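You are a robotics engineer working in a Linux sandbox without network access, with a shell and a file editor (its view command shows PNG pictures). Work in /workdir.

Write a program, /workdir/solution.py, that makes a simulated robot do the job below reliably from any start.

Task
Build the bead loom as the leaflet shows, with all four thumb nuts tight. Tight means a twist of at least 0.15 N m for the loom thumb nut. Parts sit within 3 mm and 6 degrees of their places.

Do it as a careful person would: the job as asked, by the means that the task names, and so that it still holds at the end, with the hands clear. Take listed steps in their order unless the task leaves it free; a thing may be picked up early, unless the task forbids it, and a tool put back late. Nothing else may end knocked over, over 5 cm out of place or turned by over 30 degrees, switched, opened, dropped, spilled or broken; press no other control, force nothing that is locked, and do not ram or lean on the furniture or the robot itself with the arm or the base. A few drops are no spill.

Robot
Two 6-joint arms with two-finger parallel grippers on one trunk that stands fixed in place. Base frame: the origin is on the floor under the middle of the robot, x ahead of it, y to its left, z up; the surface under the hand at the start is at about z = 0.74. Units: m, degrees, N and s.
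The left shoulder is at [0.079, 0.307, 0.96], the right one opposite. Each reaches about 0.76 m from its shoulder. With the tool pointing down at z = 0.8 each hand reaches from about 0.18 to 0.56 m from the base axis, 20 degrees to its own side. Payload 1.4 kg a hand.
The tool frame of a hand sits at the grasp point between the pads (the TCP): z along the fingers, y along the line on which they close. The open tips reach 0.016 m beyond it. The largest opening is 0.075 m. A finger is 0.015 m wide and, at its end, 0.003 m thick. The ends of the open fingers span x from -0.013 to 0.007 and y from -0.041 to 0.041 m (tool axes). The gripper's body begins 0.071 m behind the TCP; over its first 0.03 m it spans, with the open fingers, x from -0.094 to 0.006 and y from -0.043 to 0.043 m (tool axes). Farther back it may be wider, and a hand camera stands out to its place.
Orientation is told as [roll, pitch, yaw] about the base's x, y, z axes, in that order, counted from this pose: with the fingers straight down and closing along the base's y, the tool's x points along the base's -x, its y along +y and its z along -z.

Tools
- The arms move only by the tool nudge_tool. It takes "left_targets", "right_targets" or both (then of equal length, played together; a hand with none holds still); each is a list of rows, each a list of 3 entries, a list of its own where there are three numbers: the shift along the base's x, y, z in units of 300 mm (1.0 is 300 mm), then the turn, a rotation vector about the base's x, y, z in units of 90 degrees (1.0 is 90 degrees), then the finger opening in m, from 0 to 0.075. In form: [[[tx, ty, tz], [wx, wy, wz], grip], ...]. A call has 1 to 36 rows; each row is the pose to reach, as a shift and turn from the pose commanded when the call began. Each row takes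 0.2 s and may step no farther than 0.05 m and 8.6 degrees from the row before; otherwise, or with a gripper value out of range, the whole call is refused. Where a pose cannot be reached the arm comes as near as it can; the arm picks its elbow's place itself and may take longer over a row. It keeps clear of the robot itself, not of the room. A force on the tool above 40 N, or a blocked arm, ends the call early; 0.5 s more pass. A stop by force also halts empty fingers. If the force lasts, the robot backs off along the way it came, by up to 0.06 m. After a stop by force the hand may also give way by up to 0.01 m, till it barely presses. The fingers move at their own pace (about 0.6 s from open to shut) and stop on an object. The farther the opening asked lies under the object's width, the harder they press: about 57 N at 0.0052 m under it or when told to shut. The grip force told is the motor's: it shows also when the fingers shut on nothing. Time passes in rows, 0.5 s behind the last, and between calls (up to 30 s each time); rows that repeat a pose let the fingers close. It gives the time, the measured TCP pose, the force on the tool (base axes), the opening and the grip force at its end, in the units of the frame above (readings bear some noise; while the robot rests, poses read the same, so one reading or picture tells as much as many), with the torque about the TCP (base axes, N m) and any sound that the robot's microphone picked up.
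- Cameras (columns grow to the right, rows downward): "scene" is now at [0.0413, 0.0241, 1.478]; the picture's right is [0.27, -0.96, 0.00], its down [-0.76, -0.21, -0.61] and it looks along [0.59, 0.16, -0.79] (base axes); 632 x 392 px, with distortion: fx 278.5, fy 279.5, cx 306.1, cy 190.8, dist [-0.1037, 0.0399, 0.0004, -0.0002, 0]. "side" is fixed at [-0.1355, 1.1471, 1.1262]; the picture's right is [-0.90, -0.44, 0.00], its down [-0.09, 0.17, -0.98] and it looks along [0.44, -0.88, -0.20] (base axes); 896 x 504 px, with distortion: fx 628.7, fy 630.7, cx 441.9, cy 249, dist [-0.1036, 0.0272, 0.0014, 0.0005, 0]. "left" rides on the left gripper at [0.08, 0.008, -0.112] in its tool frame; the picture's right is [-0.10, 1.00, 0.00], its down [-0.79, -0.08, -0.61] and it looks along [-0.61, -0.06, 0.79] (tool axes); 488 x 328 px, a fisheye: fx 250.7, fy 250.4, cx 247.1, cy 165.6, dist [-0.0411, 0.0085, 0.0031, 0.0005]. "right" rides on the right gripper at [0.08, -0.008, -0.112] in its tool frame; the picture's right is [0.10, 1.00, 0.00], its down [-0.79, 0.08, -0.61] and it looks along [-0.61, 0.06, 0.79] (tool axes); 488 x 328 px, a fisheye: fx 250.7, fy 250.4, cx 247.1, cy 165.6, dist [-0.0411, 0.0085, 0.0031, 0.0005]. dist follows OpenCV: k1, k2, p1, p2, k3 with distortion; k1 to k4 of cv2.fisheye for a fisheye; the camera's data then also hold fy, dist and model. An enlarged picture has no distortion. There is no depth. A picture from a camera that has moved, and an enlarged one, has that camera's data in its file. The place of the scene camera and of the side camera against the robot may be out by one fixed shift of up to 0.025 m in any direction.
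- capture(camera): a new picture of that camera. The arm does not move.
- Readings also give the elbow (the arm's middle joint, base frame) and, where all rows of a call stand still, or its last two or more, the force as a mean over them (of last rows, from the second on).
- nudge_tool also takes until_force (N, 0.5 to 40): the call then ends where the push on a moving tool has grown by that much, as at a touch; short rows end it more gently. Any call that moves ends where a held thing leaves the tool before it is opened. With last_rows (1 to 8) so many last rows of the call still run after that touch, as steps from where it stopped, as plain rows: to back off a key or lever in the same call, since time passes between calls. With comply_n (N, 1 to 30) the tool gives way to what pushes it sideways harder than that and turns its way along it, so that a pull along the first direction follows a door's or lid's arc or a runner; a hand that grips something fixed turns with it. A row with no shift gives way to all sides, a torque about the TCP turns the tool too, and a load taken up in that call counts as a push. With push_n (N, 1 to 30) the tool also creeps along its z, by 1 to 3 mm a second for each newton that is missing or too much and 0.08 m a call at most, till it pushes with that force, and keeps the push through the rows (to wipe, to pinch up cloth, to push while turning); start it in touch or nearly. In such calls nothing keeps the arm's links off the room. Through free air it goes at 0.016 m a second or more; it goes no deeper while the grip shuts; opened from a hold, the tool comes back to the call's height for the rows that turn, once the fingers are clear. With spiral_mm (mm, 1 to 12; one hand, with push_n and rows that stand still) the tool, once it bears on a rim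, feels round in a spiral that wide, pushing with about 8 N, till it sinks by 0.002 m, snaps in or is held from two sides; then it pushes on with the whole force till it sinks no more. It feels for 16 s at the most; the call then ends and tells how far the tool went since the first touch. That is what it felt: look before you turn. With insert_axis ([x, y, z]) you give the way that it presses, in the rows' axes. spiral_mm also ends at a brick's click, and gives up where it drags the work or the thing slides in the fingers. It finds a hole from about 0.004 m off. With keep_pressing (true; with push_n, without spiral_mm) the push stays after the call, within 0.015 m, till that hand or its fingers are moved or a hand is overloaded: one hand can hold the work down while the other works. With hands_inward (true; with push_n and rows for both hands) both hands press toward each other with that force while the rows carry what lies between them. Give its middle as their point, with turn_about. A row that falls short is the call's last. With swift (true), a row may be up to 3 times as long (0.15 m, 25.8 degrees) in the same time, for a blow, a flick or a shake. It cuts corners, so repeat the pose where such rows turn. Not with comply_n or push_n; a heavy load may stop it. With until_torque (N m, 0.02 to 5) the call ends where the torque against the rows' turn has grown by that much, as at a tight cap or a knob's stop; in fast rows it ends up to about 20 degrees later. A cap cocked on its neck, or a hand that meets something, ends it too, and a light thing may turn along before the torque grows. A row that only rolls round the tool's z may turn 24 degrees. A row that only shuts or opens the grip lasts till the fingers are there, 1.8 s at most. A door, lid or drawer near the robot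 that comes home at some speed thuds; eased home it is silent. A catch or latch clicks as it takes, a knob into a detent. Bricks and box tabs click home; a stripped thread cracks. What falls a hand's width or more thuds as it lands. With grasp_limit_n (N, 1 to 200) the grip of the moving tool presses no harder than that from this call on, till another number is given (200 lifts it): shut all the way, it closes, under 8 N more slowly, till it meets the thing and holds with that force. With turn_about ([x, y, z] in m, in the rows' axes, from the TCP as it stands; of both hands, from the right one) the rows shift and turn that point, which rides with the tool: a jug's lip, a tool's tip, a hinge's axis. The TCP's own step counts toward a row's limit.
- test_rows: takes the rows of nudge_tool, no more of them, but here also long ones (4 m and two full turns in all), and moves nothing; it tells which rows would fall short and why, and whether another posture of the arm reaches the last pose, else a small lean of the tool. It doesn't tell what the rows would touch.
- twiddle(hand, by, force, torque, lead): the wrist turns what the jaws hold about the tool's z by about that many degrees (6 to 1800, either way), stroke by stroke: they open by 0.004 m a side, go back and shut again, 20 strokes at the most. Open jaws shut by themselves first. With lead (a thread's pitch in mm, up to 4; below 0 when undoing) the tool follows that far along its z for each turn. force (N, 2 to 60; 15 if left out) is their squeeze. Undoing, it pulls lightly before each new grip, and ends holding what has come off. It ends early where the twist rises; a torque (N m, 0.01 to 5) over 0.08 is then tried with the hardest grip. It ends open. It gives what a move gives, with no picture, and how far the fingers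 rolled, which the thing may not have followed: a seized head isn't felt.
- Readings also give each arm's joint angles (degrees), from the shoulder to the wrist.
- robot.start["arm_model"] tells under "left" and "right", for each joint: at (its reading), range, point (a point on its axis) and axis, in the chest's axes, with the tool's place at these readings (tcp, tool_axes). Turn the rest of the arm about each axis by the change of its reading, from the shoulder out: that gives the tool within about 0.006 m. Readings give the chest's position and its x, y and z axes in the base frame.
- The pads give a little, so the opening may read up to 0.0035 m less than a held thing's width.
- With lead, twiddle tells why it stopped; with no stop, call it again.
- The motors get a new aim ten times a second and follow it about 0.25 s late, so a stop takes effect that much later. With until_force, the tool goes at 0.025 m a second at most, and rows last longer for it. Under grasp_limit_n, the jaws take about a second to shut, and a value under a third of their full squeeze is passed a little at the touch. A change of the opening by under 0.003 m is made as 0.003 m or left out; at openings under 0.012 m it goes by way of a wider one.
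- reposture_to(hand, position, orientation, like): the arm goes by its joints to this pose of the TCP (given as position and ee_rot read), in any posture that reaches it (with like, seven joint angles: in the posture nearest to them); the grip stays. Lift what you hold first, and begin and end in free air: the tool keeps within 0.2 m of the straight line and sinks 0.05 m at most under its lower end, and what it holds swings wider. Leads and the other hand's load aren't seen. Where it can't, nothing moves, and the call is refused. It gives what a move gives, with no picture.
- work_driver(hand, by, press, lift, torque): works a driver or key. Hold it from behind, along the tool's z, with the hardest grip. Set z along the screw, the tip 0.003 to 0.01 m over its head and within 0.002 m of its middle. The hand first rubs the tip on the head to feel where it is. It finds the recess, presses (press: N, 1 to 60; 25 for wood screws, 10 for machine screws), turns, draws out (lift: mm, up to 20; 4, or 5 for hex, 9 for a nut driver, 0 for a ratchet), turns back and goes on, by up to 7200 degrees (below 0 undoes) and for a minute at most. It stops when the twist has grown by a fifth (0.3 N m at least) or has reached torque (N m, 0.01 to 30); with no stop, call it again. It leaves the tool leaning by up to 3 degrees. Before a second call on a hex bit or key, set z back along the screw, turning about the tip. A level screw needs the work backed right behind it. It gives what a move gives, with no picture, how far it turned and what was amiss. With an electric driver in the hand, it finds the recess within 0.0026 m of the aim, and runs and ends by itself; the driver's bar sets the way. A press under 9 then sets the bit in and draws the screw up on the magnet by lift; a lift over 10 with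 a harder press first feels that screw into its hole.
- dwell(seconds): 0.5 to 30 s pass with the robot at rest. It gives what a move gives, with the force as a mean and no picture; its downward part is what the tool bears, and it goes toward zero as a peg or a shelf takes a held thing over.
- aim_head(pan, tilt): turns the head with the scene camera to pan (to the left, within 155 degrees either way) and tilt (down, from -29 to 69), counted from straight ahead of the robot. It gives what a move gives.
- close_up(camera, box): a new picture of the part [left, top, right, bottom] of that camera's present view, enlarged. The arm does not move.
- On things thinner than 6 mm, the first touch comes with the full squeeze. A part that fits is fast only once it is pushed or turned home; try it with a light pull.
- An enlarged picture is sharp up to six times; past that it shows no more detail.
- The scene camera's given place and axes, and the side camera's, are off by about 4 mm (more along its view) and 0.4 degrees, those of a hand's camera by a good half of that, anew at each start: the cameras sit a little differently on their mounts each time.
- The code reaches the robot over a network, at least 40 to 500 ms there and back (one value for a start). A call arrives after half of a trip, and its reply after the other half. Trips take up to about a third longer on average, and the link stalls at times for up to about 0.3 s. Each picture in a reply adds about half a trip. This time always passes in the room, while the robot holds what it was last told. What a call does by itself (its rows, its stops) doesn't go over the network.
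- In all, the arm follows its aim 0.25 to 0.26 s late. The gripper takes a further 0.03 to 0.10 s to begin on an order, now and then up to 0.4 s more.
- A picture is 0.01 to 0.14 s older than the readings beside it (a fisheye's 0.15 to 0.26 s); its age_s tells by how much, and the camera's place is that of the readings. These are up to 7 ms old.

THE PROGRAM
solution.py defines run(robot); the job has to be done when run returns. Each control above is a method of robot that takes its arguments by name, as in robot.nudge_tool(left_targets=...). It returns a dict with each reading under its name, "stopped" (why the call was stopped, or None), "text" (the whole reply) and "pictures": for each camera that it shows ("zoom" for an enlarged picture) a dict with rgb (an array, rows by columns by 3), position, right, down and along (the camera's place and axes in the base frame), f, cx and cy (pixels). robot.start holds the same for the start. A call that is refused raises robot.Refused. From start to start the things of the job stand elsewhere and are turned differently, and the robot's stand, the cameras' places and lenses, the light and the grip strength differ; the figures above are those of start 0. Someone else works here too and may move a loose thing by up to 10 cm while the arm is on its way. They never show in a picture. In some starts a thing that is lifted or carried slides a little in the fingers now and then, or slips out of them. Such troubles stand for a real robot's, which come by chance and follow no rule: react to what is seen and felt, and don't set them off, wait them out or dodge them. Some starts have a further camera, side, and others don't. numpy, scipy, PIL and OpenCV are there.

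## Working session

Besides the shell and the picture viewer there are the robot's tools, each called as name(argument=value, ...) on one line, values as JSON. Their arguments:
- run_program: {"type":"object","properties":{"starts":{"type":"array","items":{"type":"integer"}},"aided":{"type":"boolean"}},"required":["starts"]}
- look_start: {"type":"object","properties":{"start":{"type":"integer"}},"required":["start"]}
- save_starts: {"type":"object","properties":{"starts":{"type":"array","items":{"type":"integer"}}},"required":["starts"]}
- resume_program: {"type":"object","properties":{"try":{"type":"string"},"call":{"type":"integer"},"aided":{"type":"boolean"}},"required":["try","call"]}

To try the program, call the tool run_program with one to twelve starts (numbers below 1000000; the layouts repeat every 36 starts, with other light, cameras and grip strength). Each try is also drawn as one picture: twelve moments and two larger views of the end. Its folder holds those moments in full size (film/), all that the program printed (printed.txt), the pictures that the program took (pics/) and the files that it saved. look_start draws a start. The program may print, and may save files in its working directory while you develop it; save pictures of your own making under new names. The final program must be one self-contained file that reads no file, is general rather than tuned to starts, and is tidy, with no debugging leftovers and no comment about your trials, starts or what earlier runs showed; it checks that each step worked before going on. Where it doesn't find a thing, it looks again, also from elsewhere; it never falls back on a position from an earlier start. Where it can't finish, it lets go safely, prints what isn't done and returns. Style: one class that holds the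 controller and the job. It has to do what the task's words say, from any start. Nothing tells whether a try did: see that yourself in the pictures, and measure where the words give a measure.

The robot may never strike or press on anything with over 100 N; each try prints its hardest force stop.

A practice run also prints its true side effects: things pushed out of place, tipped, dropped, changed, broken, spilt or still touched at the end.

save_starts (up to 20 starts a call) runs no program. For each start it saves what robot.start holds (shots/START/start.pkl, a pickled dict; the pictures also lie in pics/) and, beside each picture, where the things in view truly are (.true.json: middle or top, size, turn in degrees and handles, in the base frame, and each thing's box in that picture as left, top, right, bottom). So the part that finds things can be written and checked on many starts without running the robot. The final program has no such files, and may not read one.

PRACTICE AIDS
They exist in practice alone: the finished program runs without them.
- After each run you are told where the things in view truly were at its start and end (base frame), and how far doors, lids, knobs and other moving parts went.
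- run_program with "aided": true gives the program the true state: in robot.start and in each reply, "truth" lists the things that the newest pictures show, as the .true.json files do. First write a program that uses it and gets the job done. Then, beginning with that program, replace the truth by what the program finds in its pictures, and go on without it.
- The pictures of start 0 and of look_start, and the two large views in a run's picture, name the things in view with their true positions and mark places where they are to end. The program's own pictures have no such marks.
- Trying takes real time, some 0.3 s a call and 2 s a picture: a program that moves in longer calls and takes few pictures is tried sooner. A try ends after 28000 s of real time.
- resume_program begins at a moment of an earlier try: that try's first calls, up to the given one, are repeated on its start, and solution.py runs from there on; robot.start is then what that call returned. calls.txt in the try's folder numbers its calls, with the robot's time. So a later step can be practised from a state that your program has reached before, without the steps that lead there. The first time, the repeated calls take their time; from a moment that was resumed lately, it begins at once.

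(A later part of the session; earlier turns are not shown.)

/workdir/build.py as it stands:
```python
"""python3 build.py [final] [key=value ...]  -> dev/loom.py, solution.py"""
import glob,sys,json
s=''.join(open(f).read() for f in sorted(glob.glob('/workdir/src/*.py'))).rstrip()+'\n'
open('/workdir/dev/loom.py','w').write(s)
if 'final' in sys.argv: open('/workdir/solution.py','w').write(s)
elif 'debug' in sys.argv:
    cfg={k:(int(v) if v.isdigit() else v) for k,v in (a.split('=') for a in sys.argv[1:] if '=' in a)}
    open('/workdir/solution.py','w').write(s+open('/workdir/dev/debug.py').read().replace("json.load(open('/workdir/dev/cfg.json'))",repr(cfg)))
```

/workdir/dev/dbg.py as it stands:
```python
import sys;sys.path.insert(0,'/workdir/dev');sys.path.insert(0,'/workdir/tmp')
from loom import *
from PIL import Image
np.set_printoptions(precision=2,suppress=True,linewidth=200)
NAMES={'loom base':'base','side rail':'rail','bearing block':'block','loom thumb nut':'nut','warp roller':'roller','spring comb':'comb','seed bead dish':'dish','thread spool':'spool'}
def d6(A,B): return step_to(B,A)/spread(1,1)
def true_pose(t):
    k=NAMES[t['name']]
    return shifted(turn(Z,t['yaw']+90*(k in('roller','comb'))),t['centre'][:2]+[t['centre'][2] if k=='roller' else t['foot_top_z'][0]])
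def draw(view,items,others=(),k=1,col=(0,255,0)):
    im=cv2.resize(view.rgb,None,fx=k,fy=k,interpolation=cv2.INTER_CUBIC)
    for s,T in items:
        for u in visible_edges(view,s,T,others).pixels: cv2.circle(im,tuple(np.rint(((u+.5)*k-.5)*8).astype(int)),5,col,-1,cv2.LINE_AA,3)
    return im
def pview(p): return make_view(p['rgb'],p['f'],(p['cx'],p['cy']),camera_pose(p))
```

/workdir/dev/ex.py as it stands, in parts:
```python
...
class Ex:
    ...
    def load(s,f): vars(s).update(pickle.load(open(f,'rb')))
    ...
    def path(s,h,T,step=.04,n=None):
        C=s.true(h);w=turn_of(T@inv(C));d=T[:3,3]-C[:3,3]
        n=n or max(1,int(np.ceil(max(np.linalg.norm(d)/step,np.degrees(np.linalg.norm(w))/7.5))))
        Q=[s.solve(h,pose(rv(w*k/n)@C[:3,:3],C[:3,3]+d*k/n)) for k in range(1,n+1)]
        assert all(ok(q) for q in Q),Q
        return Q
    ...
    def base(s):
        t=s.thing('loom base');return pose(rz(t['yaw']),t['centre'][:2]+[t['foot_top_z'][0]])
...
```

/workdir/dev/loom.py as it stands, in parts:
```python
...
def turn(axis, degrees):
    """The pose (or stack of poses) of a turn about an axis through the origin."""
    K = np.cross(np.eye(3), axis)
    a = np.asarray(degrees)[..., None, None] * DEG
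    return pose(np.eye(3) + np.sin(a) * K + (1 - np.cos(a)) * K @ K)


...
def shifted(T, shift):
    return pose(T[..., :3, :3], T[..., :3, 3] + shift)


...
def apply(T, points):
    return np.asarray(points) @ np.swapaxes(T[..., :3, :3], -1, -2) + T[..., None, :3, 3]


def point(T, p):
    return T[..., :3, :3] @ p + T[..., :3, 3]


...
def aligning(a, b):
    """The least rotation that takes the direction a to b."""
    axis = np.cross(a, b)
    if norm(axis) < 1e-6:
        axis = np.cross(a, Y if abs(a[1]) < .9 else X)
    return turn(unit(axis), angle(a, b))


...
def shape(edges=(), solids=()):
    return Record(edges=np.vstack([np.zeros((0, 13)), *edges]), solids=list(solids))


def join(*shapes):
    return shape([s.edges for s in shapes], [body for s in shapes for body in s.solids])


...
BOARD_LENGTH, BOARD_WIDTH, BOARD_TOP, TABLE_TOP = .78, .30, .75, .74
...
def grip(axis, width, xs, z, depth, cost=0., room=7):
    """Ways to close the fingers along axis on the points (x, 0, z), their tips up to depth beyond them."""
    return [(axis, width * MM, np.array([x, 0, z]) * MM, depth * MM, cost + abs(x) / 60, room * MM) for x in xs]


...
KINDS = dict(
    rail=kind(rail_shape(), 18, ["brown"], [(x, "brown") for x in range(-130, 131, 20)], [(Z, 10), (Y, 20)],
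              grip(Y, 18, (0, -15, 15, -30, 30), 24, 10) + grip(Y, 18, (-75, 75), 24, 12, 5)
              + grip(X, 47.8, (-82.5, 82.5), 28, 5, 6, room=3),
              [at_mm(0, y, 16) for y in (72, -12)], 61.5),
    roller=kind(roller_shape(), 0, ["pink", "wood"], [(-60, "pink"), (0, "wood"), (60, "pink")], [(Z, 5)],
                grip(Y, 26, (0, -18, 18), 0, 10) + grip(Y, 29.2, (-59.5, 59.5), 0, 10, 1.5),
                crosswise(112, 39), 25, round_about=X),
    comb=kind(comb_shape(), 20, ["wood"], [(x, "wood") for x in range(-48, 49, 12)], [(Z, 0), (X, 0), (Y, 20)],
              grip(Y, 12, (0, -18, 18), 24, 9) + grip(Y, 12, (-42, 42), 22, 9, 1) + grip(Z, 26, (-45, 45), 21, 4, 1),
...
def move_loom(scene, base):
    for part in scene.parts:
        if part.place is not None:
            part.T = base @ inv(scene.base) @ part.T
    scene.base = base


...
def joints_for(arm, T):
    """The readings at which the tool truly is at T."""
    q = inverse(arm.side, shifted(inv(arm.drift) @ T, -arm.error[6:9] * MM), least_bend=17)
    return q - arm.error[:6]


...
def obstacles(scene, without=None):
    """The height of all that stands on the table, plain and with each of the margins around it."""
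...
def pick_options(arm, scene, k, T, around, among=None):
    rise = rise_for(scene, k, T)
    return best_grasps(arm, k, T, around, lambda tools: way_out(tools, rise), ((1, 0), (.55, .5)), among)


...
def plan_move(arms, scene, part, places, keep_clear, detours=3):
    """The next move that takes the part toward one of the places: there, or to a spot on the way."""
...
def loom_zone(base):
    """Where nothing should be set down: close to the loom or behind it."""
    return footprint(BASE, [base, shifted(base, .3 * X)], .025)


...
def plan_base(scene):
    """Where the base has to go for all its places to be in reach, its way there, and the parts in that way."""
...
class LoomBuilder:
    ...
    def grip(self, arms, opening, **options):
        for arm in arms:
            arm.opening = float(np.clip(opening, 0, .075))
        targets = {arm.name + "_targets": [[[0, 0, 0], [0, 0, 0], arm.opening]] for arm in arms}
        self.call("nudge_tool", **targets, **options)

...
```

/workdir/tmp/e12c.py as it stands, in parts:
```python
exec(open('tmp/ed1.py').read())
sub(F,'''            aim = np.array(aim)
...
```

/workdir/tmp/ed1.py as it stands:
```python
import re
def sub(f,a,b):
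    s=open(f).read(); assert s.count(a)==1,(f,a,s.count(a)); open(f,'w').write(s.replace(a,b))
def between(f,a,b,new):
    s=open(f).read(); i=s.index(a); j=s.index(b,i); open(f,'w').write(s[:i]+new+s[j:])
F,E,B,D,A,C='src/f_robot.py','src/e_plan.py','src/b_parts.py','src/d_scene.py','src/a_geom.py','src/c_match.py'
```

```bash
cd /workdir; cat > tmp/e12d.py <<'EOF'
exec(open('tmp/ed1.py').read())
sub(B,'''                grip(Y, 26, (0, -18, 18), 0, 10) + grip(Y, 29.2, (-59.5, 59.5), 0, 10, 1.5),
''','''                grip(Y, 26, (0, -18, 18), 0, 10) + grip(Y, 29.2, (-59.5, 59.5), 0, 10, 1.5)
                + grip(X, 12, (-59.5, 59.5), 0, -6, 2),
''')
EOF
python3 tmp/e12d.py; python3 build.py
cat > tmp/v6.py <<'EOF'
import sys;sys.path.insert(0,'dev')
from dbg import *
import pickle
S=pickle.load(open('tmp/scene26.pkl','rb'));S.parts=[];S.leaflet=None;S.board=shifted(S.board,[-.5,0,0]);S.base=shifted(S.base,[-.5,0,0]);S.cloth[:]=False
arm=Record(name='left',side=1,error=np.zeros(9),drift=np.eye(4),mishaps=[])
around=obstacles(S)
for name in sys.argv[1:]:
    k=KINDS[name];print(name,len(k.grasps.tools))
    for r,(up,_) in enumerate(k.rests):
        row=[]
        for yaw in (0,15,30,45,60,75,90) if k.round_about is not Z or r else (0,):
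            last=0
            for x in np.arange(.6,.84,.01):
                T=turn(Z,yaw)@aligning(up,Z);T=shifted(T,np.array([x,.3,TABLE_TOP])-point(T,k.middle)*[1,1,0]-Z*apply(T,k.shape.edges[:,:3])[:,2].min())
                p=pick_options(arm,S,k,T,around);c=(p.costs+k.grasps.costs).min()
                if not np.isfinite(c): break
                last=x;lc=c
            row.append(f'{yaw}:{last:.2f}')
        print('  rest',r,' '.join(row),flush=True)
EOF
export OMP_NUM_THREADS=1 OPENBLAS_NUM_THREADS=1; time python3 tmp/v6.py roller comb block nut dish spool rail
```

```text
roller 1652
  rest 0 0:0.83 15:0.82 30:0.79 45:0.77 60:0.79 75:0.79 90:0.78
comb 1806
  rest 0 0:0.81 15:0.80 30:0.78 45:0.73 60:0.67 75:0.61 90:0.00
  rest 1 0:0.80 15:0.79 30:0.77 45:0.74 60:0.68 75:0.60 90:0.00
  rest 2 0:0.00 15:0.00 30:0.00 45:0.00 60:0.67 75:0.60 90:0.00
block 3905
  rest 0 0:0.77 15:0.76 30:0.74 45:0.71 60:0.75 75:0.77 90:0.77
  rest 1 0:0.79 15:0.78 30:0.76 45:0.72 60:0.75 75:0.77 90:0.77
  rest 2 0:0.80 15:0.79 30:0.77 45:0.74 60:0.78 75:0.80 90:0.80
nut 576
  rest 0 0:0.77
  rest 1 0:0.77 15:0.76 30:0.75 45:0.72 60:0.72 75:0.73 90:0.70
  rest 2 0:0.77 15:0.76 30:0.76 45:0.74 60:0.75 75:0.73 90:0.72
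  rest 3 0:0.76 15:0.76 30:0.76 45:0.76 60:0.76 75:0.76 90:0.76
dish 288
  rest 0 0:0.77
  rest 1 0:0.78 15:0.79 30:0.80 45:0.79 60:0.76 75:0.73 90:0.71
  rest 2 0:0.74 15:0.74 30:0.74 45:0.74 60:0.74 75:0.74 90:0.74
spool 288
  rest 0 0:0.76
  rest 1 0:0.76 15:0.76 30:0.74 45:0.71 60:0.69 75:0.66 90:0.65
rail 1307
  rest 0 0:0.83 15:0.83 30:0.80 45:0.79 60:0.81 75:0.80 90:0.78
  rest 1 0:0.65 15:0.64 30:0.61 45:0.00 60:0.00 75:0.00 90:0.00
real	3m29.892s
user	3m21.293s
sys	0m8.530s
```

```bash
cd /workdir; export OMP_NUM_THREADS=1 OPENBLAS_NUM_THREADS=1
cat > tmp/v7.py <<'EOF'
import sys;sys.path.insert(0,'dev')
from dbg import *
import pickle,time
S=pickle.load(open('tmp/scene26.pkl','rb'))
arms=[Record(name=n,side=d,error=np.zeros(9),drift=np.eye(4),mishaps=[]) for n,d in(('left',1),('right',-1))]
sh=plan_base(S);S.parts=[p for p in S.parts if not any(p is q for q in sh.in_way)];move_loom(S,sh.goal)
for i,p in enumerate([p for p in S.parts if p.kind=='rail']): p.T=S.base@KINDS['rail'].places[i];p.place=i
p=max((p for p in S.parts if p.kind=='roller'),key=lambda p:p.T[0,3]);k=KINDS['roller'];print(p.T[:3,3],p.T[:3,0],S.board[:3,3])
for dx in (-.01,0,.01):
    for a in arms: a.error[6]=dx*1000
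    t=time.time();m=plan_move(arms,S,p,[0,1],loom_zone(S.base))
    G=m.start@k.grasps.tools[m.grasp]
    print(dx,f'{time.time()-t:.0f}s',m.cost,m.place,m.arm.name,k.grasps.widths[m.grasp],m.opening,G[:3,3],G[:3,2],'->',m.goal[:3,3],m.goal[:3,0],(m.goal@k.grasps.tools[m.grasp])[:3,2],joints_for(m.arm,G))
EOF
python3 tmp/v7.py & python3 tmp/plan_all.py 26; wait
```

```text
[0.74 0.31 0.75] [-0.06  1.    0.01] [ 0.57 -0.03  0.75]
-0.01 16s 7.41285577545252 None left 0.012 0.026000000000000002 [0.72 0.37 0.77] [ 0.75  0.05 -0.65] -> [0.52 0.22 0.76] [-1.  0.  0.] [-0. -0. -1.] [ 6.53 75.54 43.53 11.79 -1.95 -2.19]
0 20s 7.225774225165978 None left 0.012 0.026000000000000002 [0.72 0.37 0.77] [ 0.75  0.05 -0.65] -> [0.52 0.22 0.76] [-1.  0.  0.] [-0. -0. -1.] [ 6.65 71.82 51.16  7.87 -2.04 -2.27]
0.01 24s 7.163537221056153 None left 0.012 0.026000000000000002 [0.73 0.25 0.77] [ 0.75  0.05 -0.65] -> [0.52 0.26 0.76] [0.71 0.71 0.  ] [ 0. -0. -1.] [-5.45 70.75 53.48  6.98  7.1   5.67]
26 64s spo~R dis~L BASE rol~L(7) blo~R(8) T31 T31 T38 T38
```

```bash
cd /workdir; export OMP_NUM_THREADS=1 OPENBLAS_NUM_THREADS=1
cat > tmp/e12e.py <<'EOF'
exec(open('tmp/ed1.py').read())
sub(B,'''                + grip(X, 12, (-59.5, 59.5), 0, -6, 2),
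''','''                + grip(X, 63, [0], 0, -5.5, 2, room=6) + grip(X, 12, (-59.5, 59.5), 0, -5.5, 2.5),
''')
EOF
python3 tmp/e12e.py; python3 build.py; python3 tmp/v7.py & python3 tmp/plan_all.py 25; wait
```

```text
25 54s dis~L spo~R BASE rol~R(5) T38 T38 T38 T38
[0.74 0.31 0.75] [-0.06  1.    0.01] [ 0.57 -0.03  0.75]
-0.01 20s 6.332378756358507 None left 0.063 0.075 [0.72 0.31 0.77] [ 0.81  0.06 -0.59] -> [0.52 0.26 0.76] [0.71 0.71 0.  ] [ 0.06 -0.06 -1.  ] [ 0.54 71.71 55.38 -1.21  2.72  1.49]
0 19s 6.234088892528296 None left 0.063 0.075 [0.72 0.31 0.77] [ 0.75  0.05 -0.65] -> [0.52 0.22 0.76] [-1.  0.  0.] [-0. -0. -1.] [ 0.61 72.03 50.9   7.94  2.52  1.68]
0.01 20s 6.200932374905215 None left 0.063 0.075 [0.72 0.31 0.77] [ 0.75  0.05 -0.65] -> [0.52 0.26 0.76] [0.71 0.71 0.  ] [ 0. -0. -1.] [ 0.62 68.9  57.34  4.64  2.52  1.67]
```

```bash
cd /workdir; python3 tmp/lg.py 032 25 | grep -i roller | cut -c1-200 | head; python3 build.py debug until=comb; python3 tmp/lint.py
```

```text
== 25 t=1741: dis~L spo~R {105 gone [(rail), (rail), (roller), (roller), (dish), (comb), (block), (block), (block), (nut), (nut)] new [rail[ 543.  -232  750]m1.00, rail[540.  192 750]m0.99, roller[ 71
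unused run
2084 lines; >120: 0
```

run_program(starts=[26,30])

```text
start 26: the program ran to its end; ended at 412 s after 247 calls; force stops 0; side effects: none; picture: runs/037_start26/film.png
truly, at the start (base frame, m): loom base middle [0.613, -0.018, 0.788], turned -90.0 degrees; side rail middle [0.563, 0.194, 0.772], turned 0.0 degrees; warp roller middle [0.729, 0.322, 0.754], turned -177.0 degrees; spring comb middle [0.415, 0.257, 0.77], turned 120.0 degrees; side rail middle [0.563, -0.23, 0.772], turned 0.0 degrees; warp roller middle [0.628, -0.288, 0.764], turned -90.0 degrees; spring comb middle [0.477, -0.288, 0.77], turned -90.0 degrees; bearing block middle [0.558, 0.398, 0.746], turned -151.0 degrees; bearing block middle [0.623, 0.263, 0.756], turned -40.0 degrees; bearing block middle [0.57, -0.364, 0.756], turned -90.0 degrees; bearing block middle [0.719, -0.345, 0.754], turned -35.0 degrees; thread spool middle [0.458, -0.173, 0.766], turned -90.0 degrees; seed bead dish middle [0.437, 0.131, 0.76], turned 142.0 degrees; loom thumb nut middle [0.479, 0.353, 0.757], turned -48.0 degrees; loom thumb nut middle [0.46, 0.401, 0.747], turned 105.0 degrees; loom thumb nut middle [0.453, -0.358, 0.757], turned 0.0 degrees
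truly, at the end (base frame, m): loom base middle [0.435, 0.008, 0.787], turned -90.0 degrees; side rail middle [0.507, 0.008, 0.789], turned -90.0 degrees; warp roller middle [0.466, 0.12, 0.788], turned -91.0 degrees; spring comb middle [0.415, 0.257, 0.77], turned 120.0 degrees; side rail middle [0.423, 0.008, 0.787], turned 90.0 degrees; warp roller middle [0.463, -0.105, 0.788], turned -90.0 degrees; spring comb middle [0.477, -0.288, 0.77], turned -90.0 degrees; bearing block middle [0.558, 0.398, 0.746], turned -151.0 degrees; bearing block middle [0.623, 0.263, 0.756], turned -40.0 degrees; bearing block middle [0.57, -0.364, 0.756], turned -90.0 degrees; bearing block middle [0.719, -0.345, 0.754], turned -35.0 degrees; thread spool middle [0.447, -0.472, 0.756], turned 44.0 degrees; seed bead dish middle [0.531, 0.309, 0.76], turned -112.0 degrees; loom thumb nut middle [0.479, 0.353, 0.757], turned -48.0 degrees; loom thumb nut middle [0.46, 0.401, 0.747], turned 105.0 degrees; loom thumb nut middle [0.453, -0.358, 0.757], turned 0.0 degrees

start 30: the program ran to its end; ended at 357 s after 218 calls; force stops 0; side effects: none; picture: runs/037_start30/film.png
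truly, at the start (base frame, m): loom base middle [0.563, 0.032, 0.788], turned -90.0 degrees; side rail middle [0.513, 0.244, 0.772], turned 0.0 degrees; warp roller middle [0.501, 0.451, 0.754], turned 96.0 degrees; spring comb middle [0.341, 0.259, 0.76], turned 175.0 degrees; side rail middle [0.513, -0.18, 0.772], turned 0.0 degrees; warp roller middle [0.578, -0.238, 0.764], turned -90.0 degrees; spring comb middle [0.427, -0.238, 0.77], turned -90.0 degrees; bearing block middle [0.539, 0.28, 0.756], turned -167.0 degrees; bearing block middle [0.662, 0.29, 0.756], turned -31.0 degrees; bearing block middle [0.548, -0.316, 0.756], turned -152.0 degrees; bearing block middle [0.625, -0.32, 0.756], turned -28.0 degrees; thread spool middle [0.408, -0.123, 0.766], turned -90.0 degrees; seed bead dish middle [0.399, 0.151, 0.76], turned -20.0 degrees; loom thumb nut middle [0.432, 0.392, 0.757], turned 107.0 degrees; loom thumb nut middle [0.364, 0.413, 0.757], turned -99.0 degrees; loom thumb nut middle [0.403, -0.308, 0.757], turned 0.0 degrees
truly, at the end (base frame, m): loom base middle [0.445, -0.004, 0.788], turned -91.0 degrees; side rail middle [0.517, -0.006, 0.788], turned -91.0 degrees; warp roller middle [0.476, 0.108, 0.789], turned 89.0 degrees; spring comb middle [0.341, 0.259, 0.76], turned 175.0 degrees; side rail middle [0.434, -0.004, 0.788], turned 89.0 degrees; warp roller middle [0.474, -0.117, 0.789], turned -91.0 degrees; spring comb middle [0.427, -0.238, 0.77], turned -90.0 degrees; bearing block middle [0.539, 0.28, 0.756], turned -167.0 degrees; bearing block middle [0.662, 0.29, 0.756], turned -31.0 degrees; bearing block middle [0.548, -0.316, 0.756], turned -152.0 degrees; bearing block middle [0.625, -0.32, 0.756], turned -28.0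 degrees; thread spool middle [0.457, -0.403, 0.756], turned -151.0 degrees; seed bead dish middle [0.458, 0.315, 0.76], turned 34.0 degrees; loom thumb nut middle [0.432, 0.392, 0.757], turned 107.0 degrees; loom thumb nut middle [0.364, 0.413, 0.757], turned -99.0 degrees; loom thumb nut middle [0.403, -0.308, 0.757], turned 0.0 degrees
Setback: the fingers did not close on the dish as expected
```

```bash
cd /workdir; n=$(grep -n "CARRY roller \[ 7" runs/037_start26/log.txt | head -1 | cut -d: -f1); sed -n "$n,+22p" runs/037_start26/log.txt | cut -c1-220; echo; grep -n -B12 "did not close on the dish" runs/037_start30/log.txt | cut -c1-200
```

```text
12-[33]   world s0.55 n309 [ 1.1  3.   1.1  0.3 -0.   0.1]
13-[35]   world s0.55 n272 [ 0.1  0.8  1.   0.2  0.3 -0. ]
14-[36] error right [ -0.    0.2   0.   -1.   -0.4  -1.4 -21.5   5.2   2.7]
15-[36] SURVEY t 87 16 base [545.4  37.3 748.6] [ -0.6  -0.1 -89.9] gone [] new []
16-[36] BASE [545.4  37.3 748.6]
17-[36] CARRY dish [381.9 156.1 750. ] -> [440. 320. 750.] left cost 0.0 tilt 0 grasp [-1.5  0.  27. ] q [-28.  41.  97.  40.   1. -35.] [ -4.  41.  96.  41.   1. -74.]
18-[38]   world s0.49 n298 [-0.3 -0.3  0.9 -0.1  0.6 -0.2]
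19-[38]   near s0.56 n126 [ 0.1 -0.5 -0.8 -0.8 -0.1 -0. ]
20-[41]   settle 3 [ 0.5  0.8 -0.2  0.  -0.1 -0. ]
21-[42]   feel 0.1 [-2.8  0.9  0.1 -0.2 -0.3  0. ] [0.4, -0.3, 1.1]
22-[43]   settle 1 [-1.5  0.7 -1.   0.1  0.1 -0. ]
23-[44]   shut [0.0]
24:[44] SETBACK RuntimeError('the fingers did not close on the dish as expected')sed: -e expression #1, char 1: unknown command: ','
```

```bash
cd /workdir; grep -n "CARRY\|SETBACK" runs/037_start26/log.txt | cut -c1-220; tail -62 runs/037_start26/log.txt | head -36 | cut -c1-200; sed -n 25,27p runs/037_start30/log.txt | cut -c1-250
```

```text
17:[42] CARRY spool [ 469.  -181.   750.1] -> [ 460. -480.  740.] right cost 0.3 tilt 5 grasp [-1.1  0.  20.6] q [  9.  49.  86.  50.   6. -86.] [-16.  54.  78.  54.  -4.  74.]
29:[61] CARRY dish [447.4 123.  750. ] -> [540. 300. 750.] left cost 0.4 tilt 0 grasp [-1.5  0.  27. ] q [-28.  48.  84.  45.  -0. -33.] [ 4. 60. 61. 56. -0. 40.]
47:[102] CARRY rail [573.3 186.5 750.4] -> 0 left cost 0.5 tilt 20 grasp [-3.6  0.  29.6] q [-13.  52.  75.  30.   5.  12.] [-32.  60.  55.  50. -16. -57.]
65:[130] CARRY rail [ 573.8 -238.2  749.9] -> 1 right cost 0.2 tilt 15 grasp [-3.1  0.  29.9] q [ 7. 64. 53. 53. -2. -9.] [39. 53. 70. 51. 12. 49.]
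87:[167] CARRY roller [ 638.7 -296.1  764.8] -> 1 right cost 1.0 tilt 25 grasp [-4.1  0.   5.3] q [ 1. 71. 42. 46.  0. -2.] [ 27.  40.  97.  24. -11. -26.]
107:[201] CARRY roller [739.8 314.4 754.9] -> [520.  220.  764.6] left cost 6.1 tilt 44 grasp [ 0.  -6.1 21.2] q [ 1. 69. 53. 10.  2.  1.] [-2. 47. 84. 45. -5. 92.]
118:[221] CARRY roller [520.  220.  764.6] -> 0 left cost 0.1 tilt 10 grasp [-2.6  0.   6.1] q [-9. 49. 82. 36.  2.  9.] [-25.  43.  87.  36.   5.  24.]
[144]   world s0.53 n277 [ 0.7 -0.3  0.5 -0.1 -0.  -0.1]
[148]   settle 4 [ 1.3  1.6  0.   0.2 -0.   0.2]
[149]   dip 0 ON -1.6 [0.4 1.6] [-0.6, -1.2, 1.7]
[151]   settle 1 [-0.3  0.7 -0.2 -0.   0.1  0.1]
[152]   dip 1 ON -1.3 [-2.4  1.5] [2.6, 3.9, 2.7]
[155]   settle 2 [ 0.2  0.1  0.3  0.2 -0.1 -0. ]
[156]   dip 2 in -2.8 [-0.3 -1.8] [1.2, 1.9, 2.0]
[157]   feel 3.5 [-0.6  1.2  3.5  0.2 -0.   0.1] [-0.9, 0.3, 1.8]
[158]   held s0.45 n149 [-1.  -0.1  0.   0.  -0.2  0.2]
[158]   world s0.55 n252 [ 0.8  0.1 -0.4  0.1  0.3  0. ]
[0]   sits True [-0.  -0.3  0.9] [ 0.5 -0.6  0.1]
[167] SURVEY t 284 16 base [446.1  -0.1 748.8] [  1.4   0.2 -90.1] gone [] new []
[167] CARRY roller [ 638.7 -296.1  764.8] -> 1 right cost 1.0 tilt 25 grasp [-4.1  0.   5.3] q [ 1. 71. 42. 46.  0. -2.] [ 27.  40.  97.  24. -11. -26.]
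[169]   world s0.55 n283 [ 2.9 -0.3  0.2 -0.2 -0.1  0.1]
[169]   near s0.50 n237 [-0.4 -0.   0.4  0.   0.2 -0.2]
[173]   settle 4 [-0.3  0.4 -1.   0.1  0.3 -0.1]
[175]   feel -2.3 [ 0.8  0.3 -2.3 -0.1  0.1  0.2] [-2.2, 0.7, 1.6]
[175]   settle 0 [ 0.8  0.3 -2.3 -0.1  0.1  0.2]
[176]   shut [0.0248]
[179]   held s0.45 n219 [-1.7 -0.2  0.8  0.1  0.2  0.2]
[179]   world s0.56 n257 [ 1.2  0.3 -0.8  0.1  0.1 -0. ]
[181]   held s0.46 n220 [-1.7 -0.2  0.8  0.1  0.2  0.1]
[181]   world s0.56 n218 [ 0.6 -0.6 -0.3 -0.1 -0.1 -0.1]
[185]   settle 4 [-0.3 -0.8 -0.9  0.   0.  -0.2]
[186]   dip 0 ON 0.6 [ 0.  -0.2] [-0.8, -0.2, 2.9]
[189]   settle 2 [-1.1 -0.  -0.1 -0.1  0.1  0.2]
[190]   dip 1 in -4.7 [-2.4  1.1] [-1.8, -0.1, -0.3]
[191]   feel 3.6 [-0.5 -0.2  3.5 -0.1  0.1  0. ] [-0.3, 0.0, 3.3]
[192]   held s0.34 n217 [-0.6 -0.2 -0.9  0.   0.  -0. ]
[192]   world s0.51 n224 [-1.4  1.   0.3  0.2 -0.2  0.1]
[0]   sits True [-2.7  0.   1.1] [-0.   0.   0.3]
[201] SURVEY t 331 16 base [446.2   0.1 748.6] [  1.6   0.4 -90.2] gone [] new []
[201] CARRY roller [739.8 314.4 754.9] -> [520.  220.  764.6] left cost 6.1 tilt 44 grasp [ 0.  -6.1 21.2] q [ 1. 69. 53. 10.  2.  1.] [-2. 47. 84. 45. -5. 92.]
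[203]   world s0.52 n270 [ 0.8  1.4  0.9  0.2 -0.1  0.1]
[203]   near s0.47 n246 [-0.2 -0.   0.1  0.   0.   0.1]
[205]   settle 2 [ 0.7  0.2  0.2 -0.1  0.   0.1]
[53] SURVEY t 114 16 base [545.5  37.3 748.5] [ -0.5  -0.1 -89.9] gone [('dish', None)] new ['dish[387.3  77.4 749.9]m0.83']
[53] BASE [545.5  37.3 748.5]
[53] CARRY dish [387.3  77.4 749.9] -> [440. 320. 750.] left cost 0.0 tilt 0 grasp [-1.5  0.  27. ] q [-30.  48.  84.  47.   1.  42.] [ 8. 40. 99. 40.  1. 79.]
```

```bash
cd /workdir; python3 build.py final; cp solution.py tmp/final_c12b.py; rm -rf tmp/src_c12c; cp -r src tmp/src_c12c; python3 tmp/lint.py; python3 -c "import solution; print('ok')"
```

```text
unused run
2084 lines; >120: 0
ok
```

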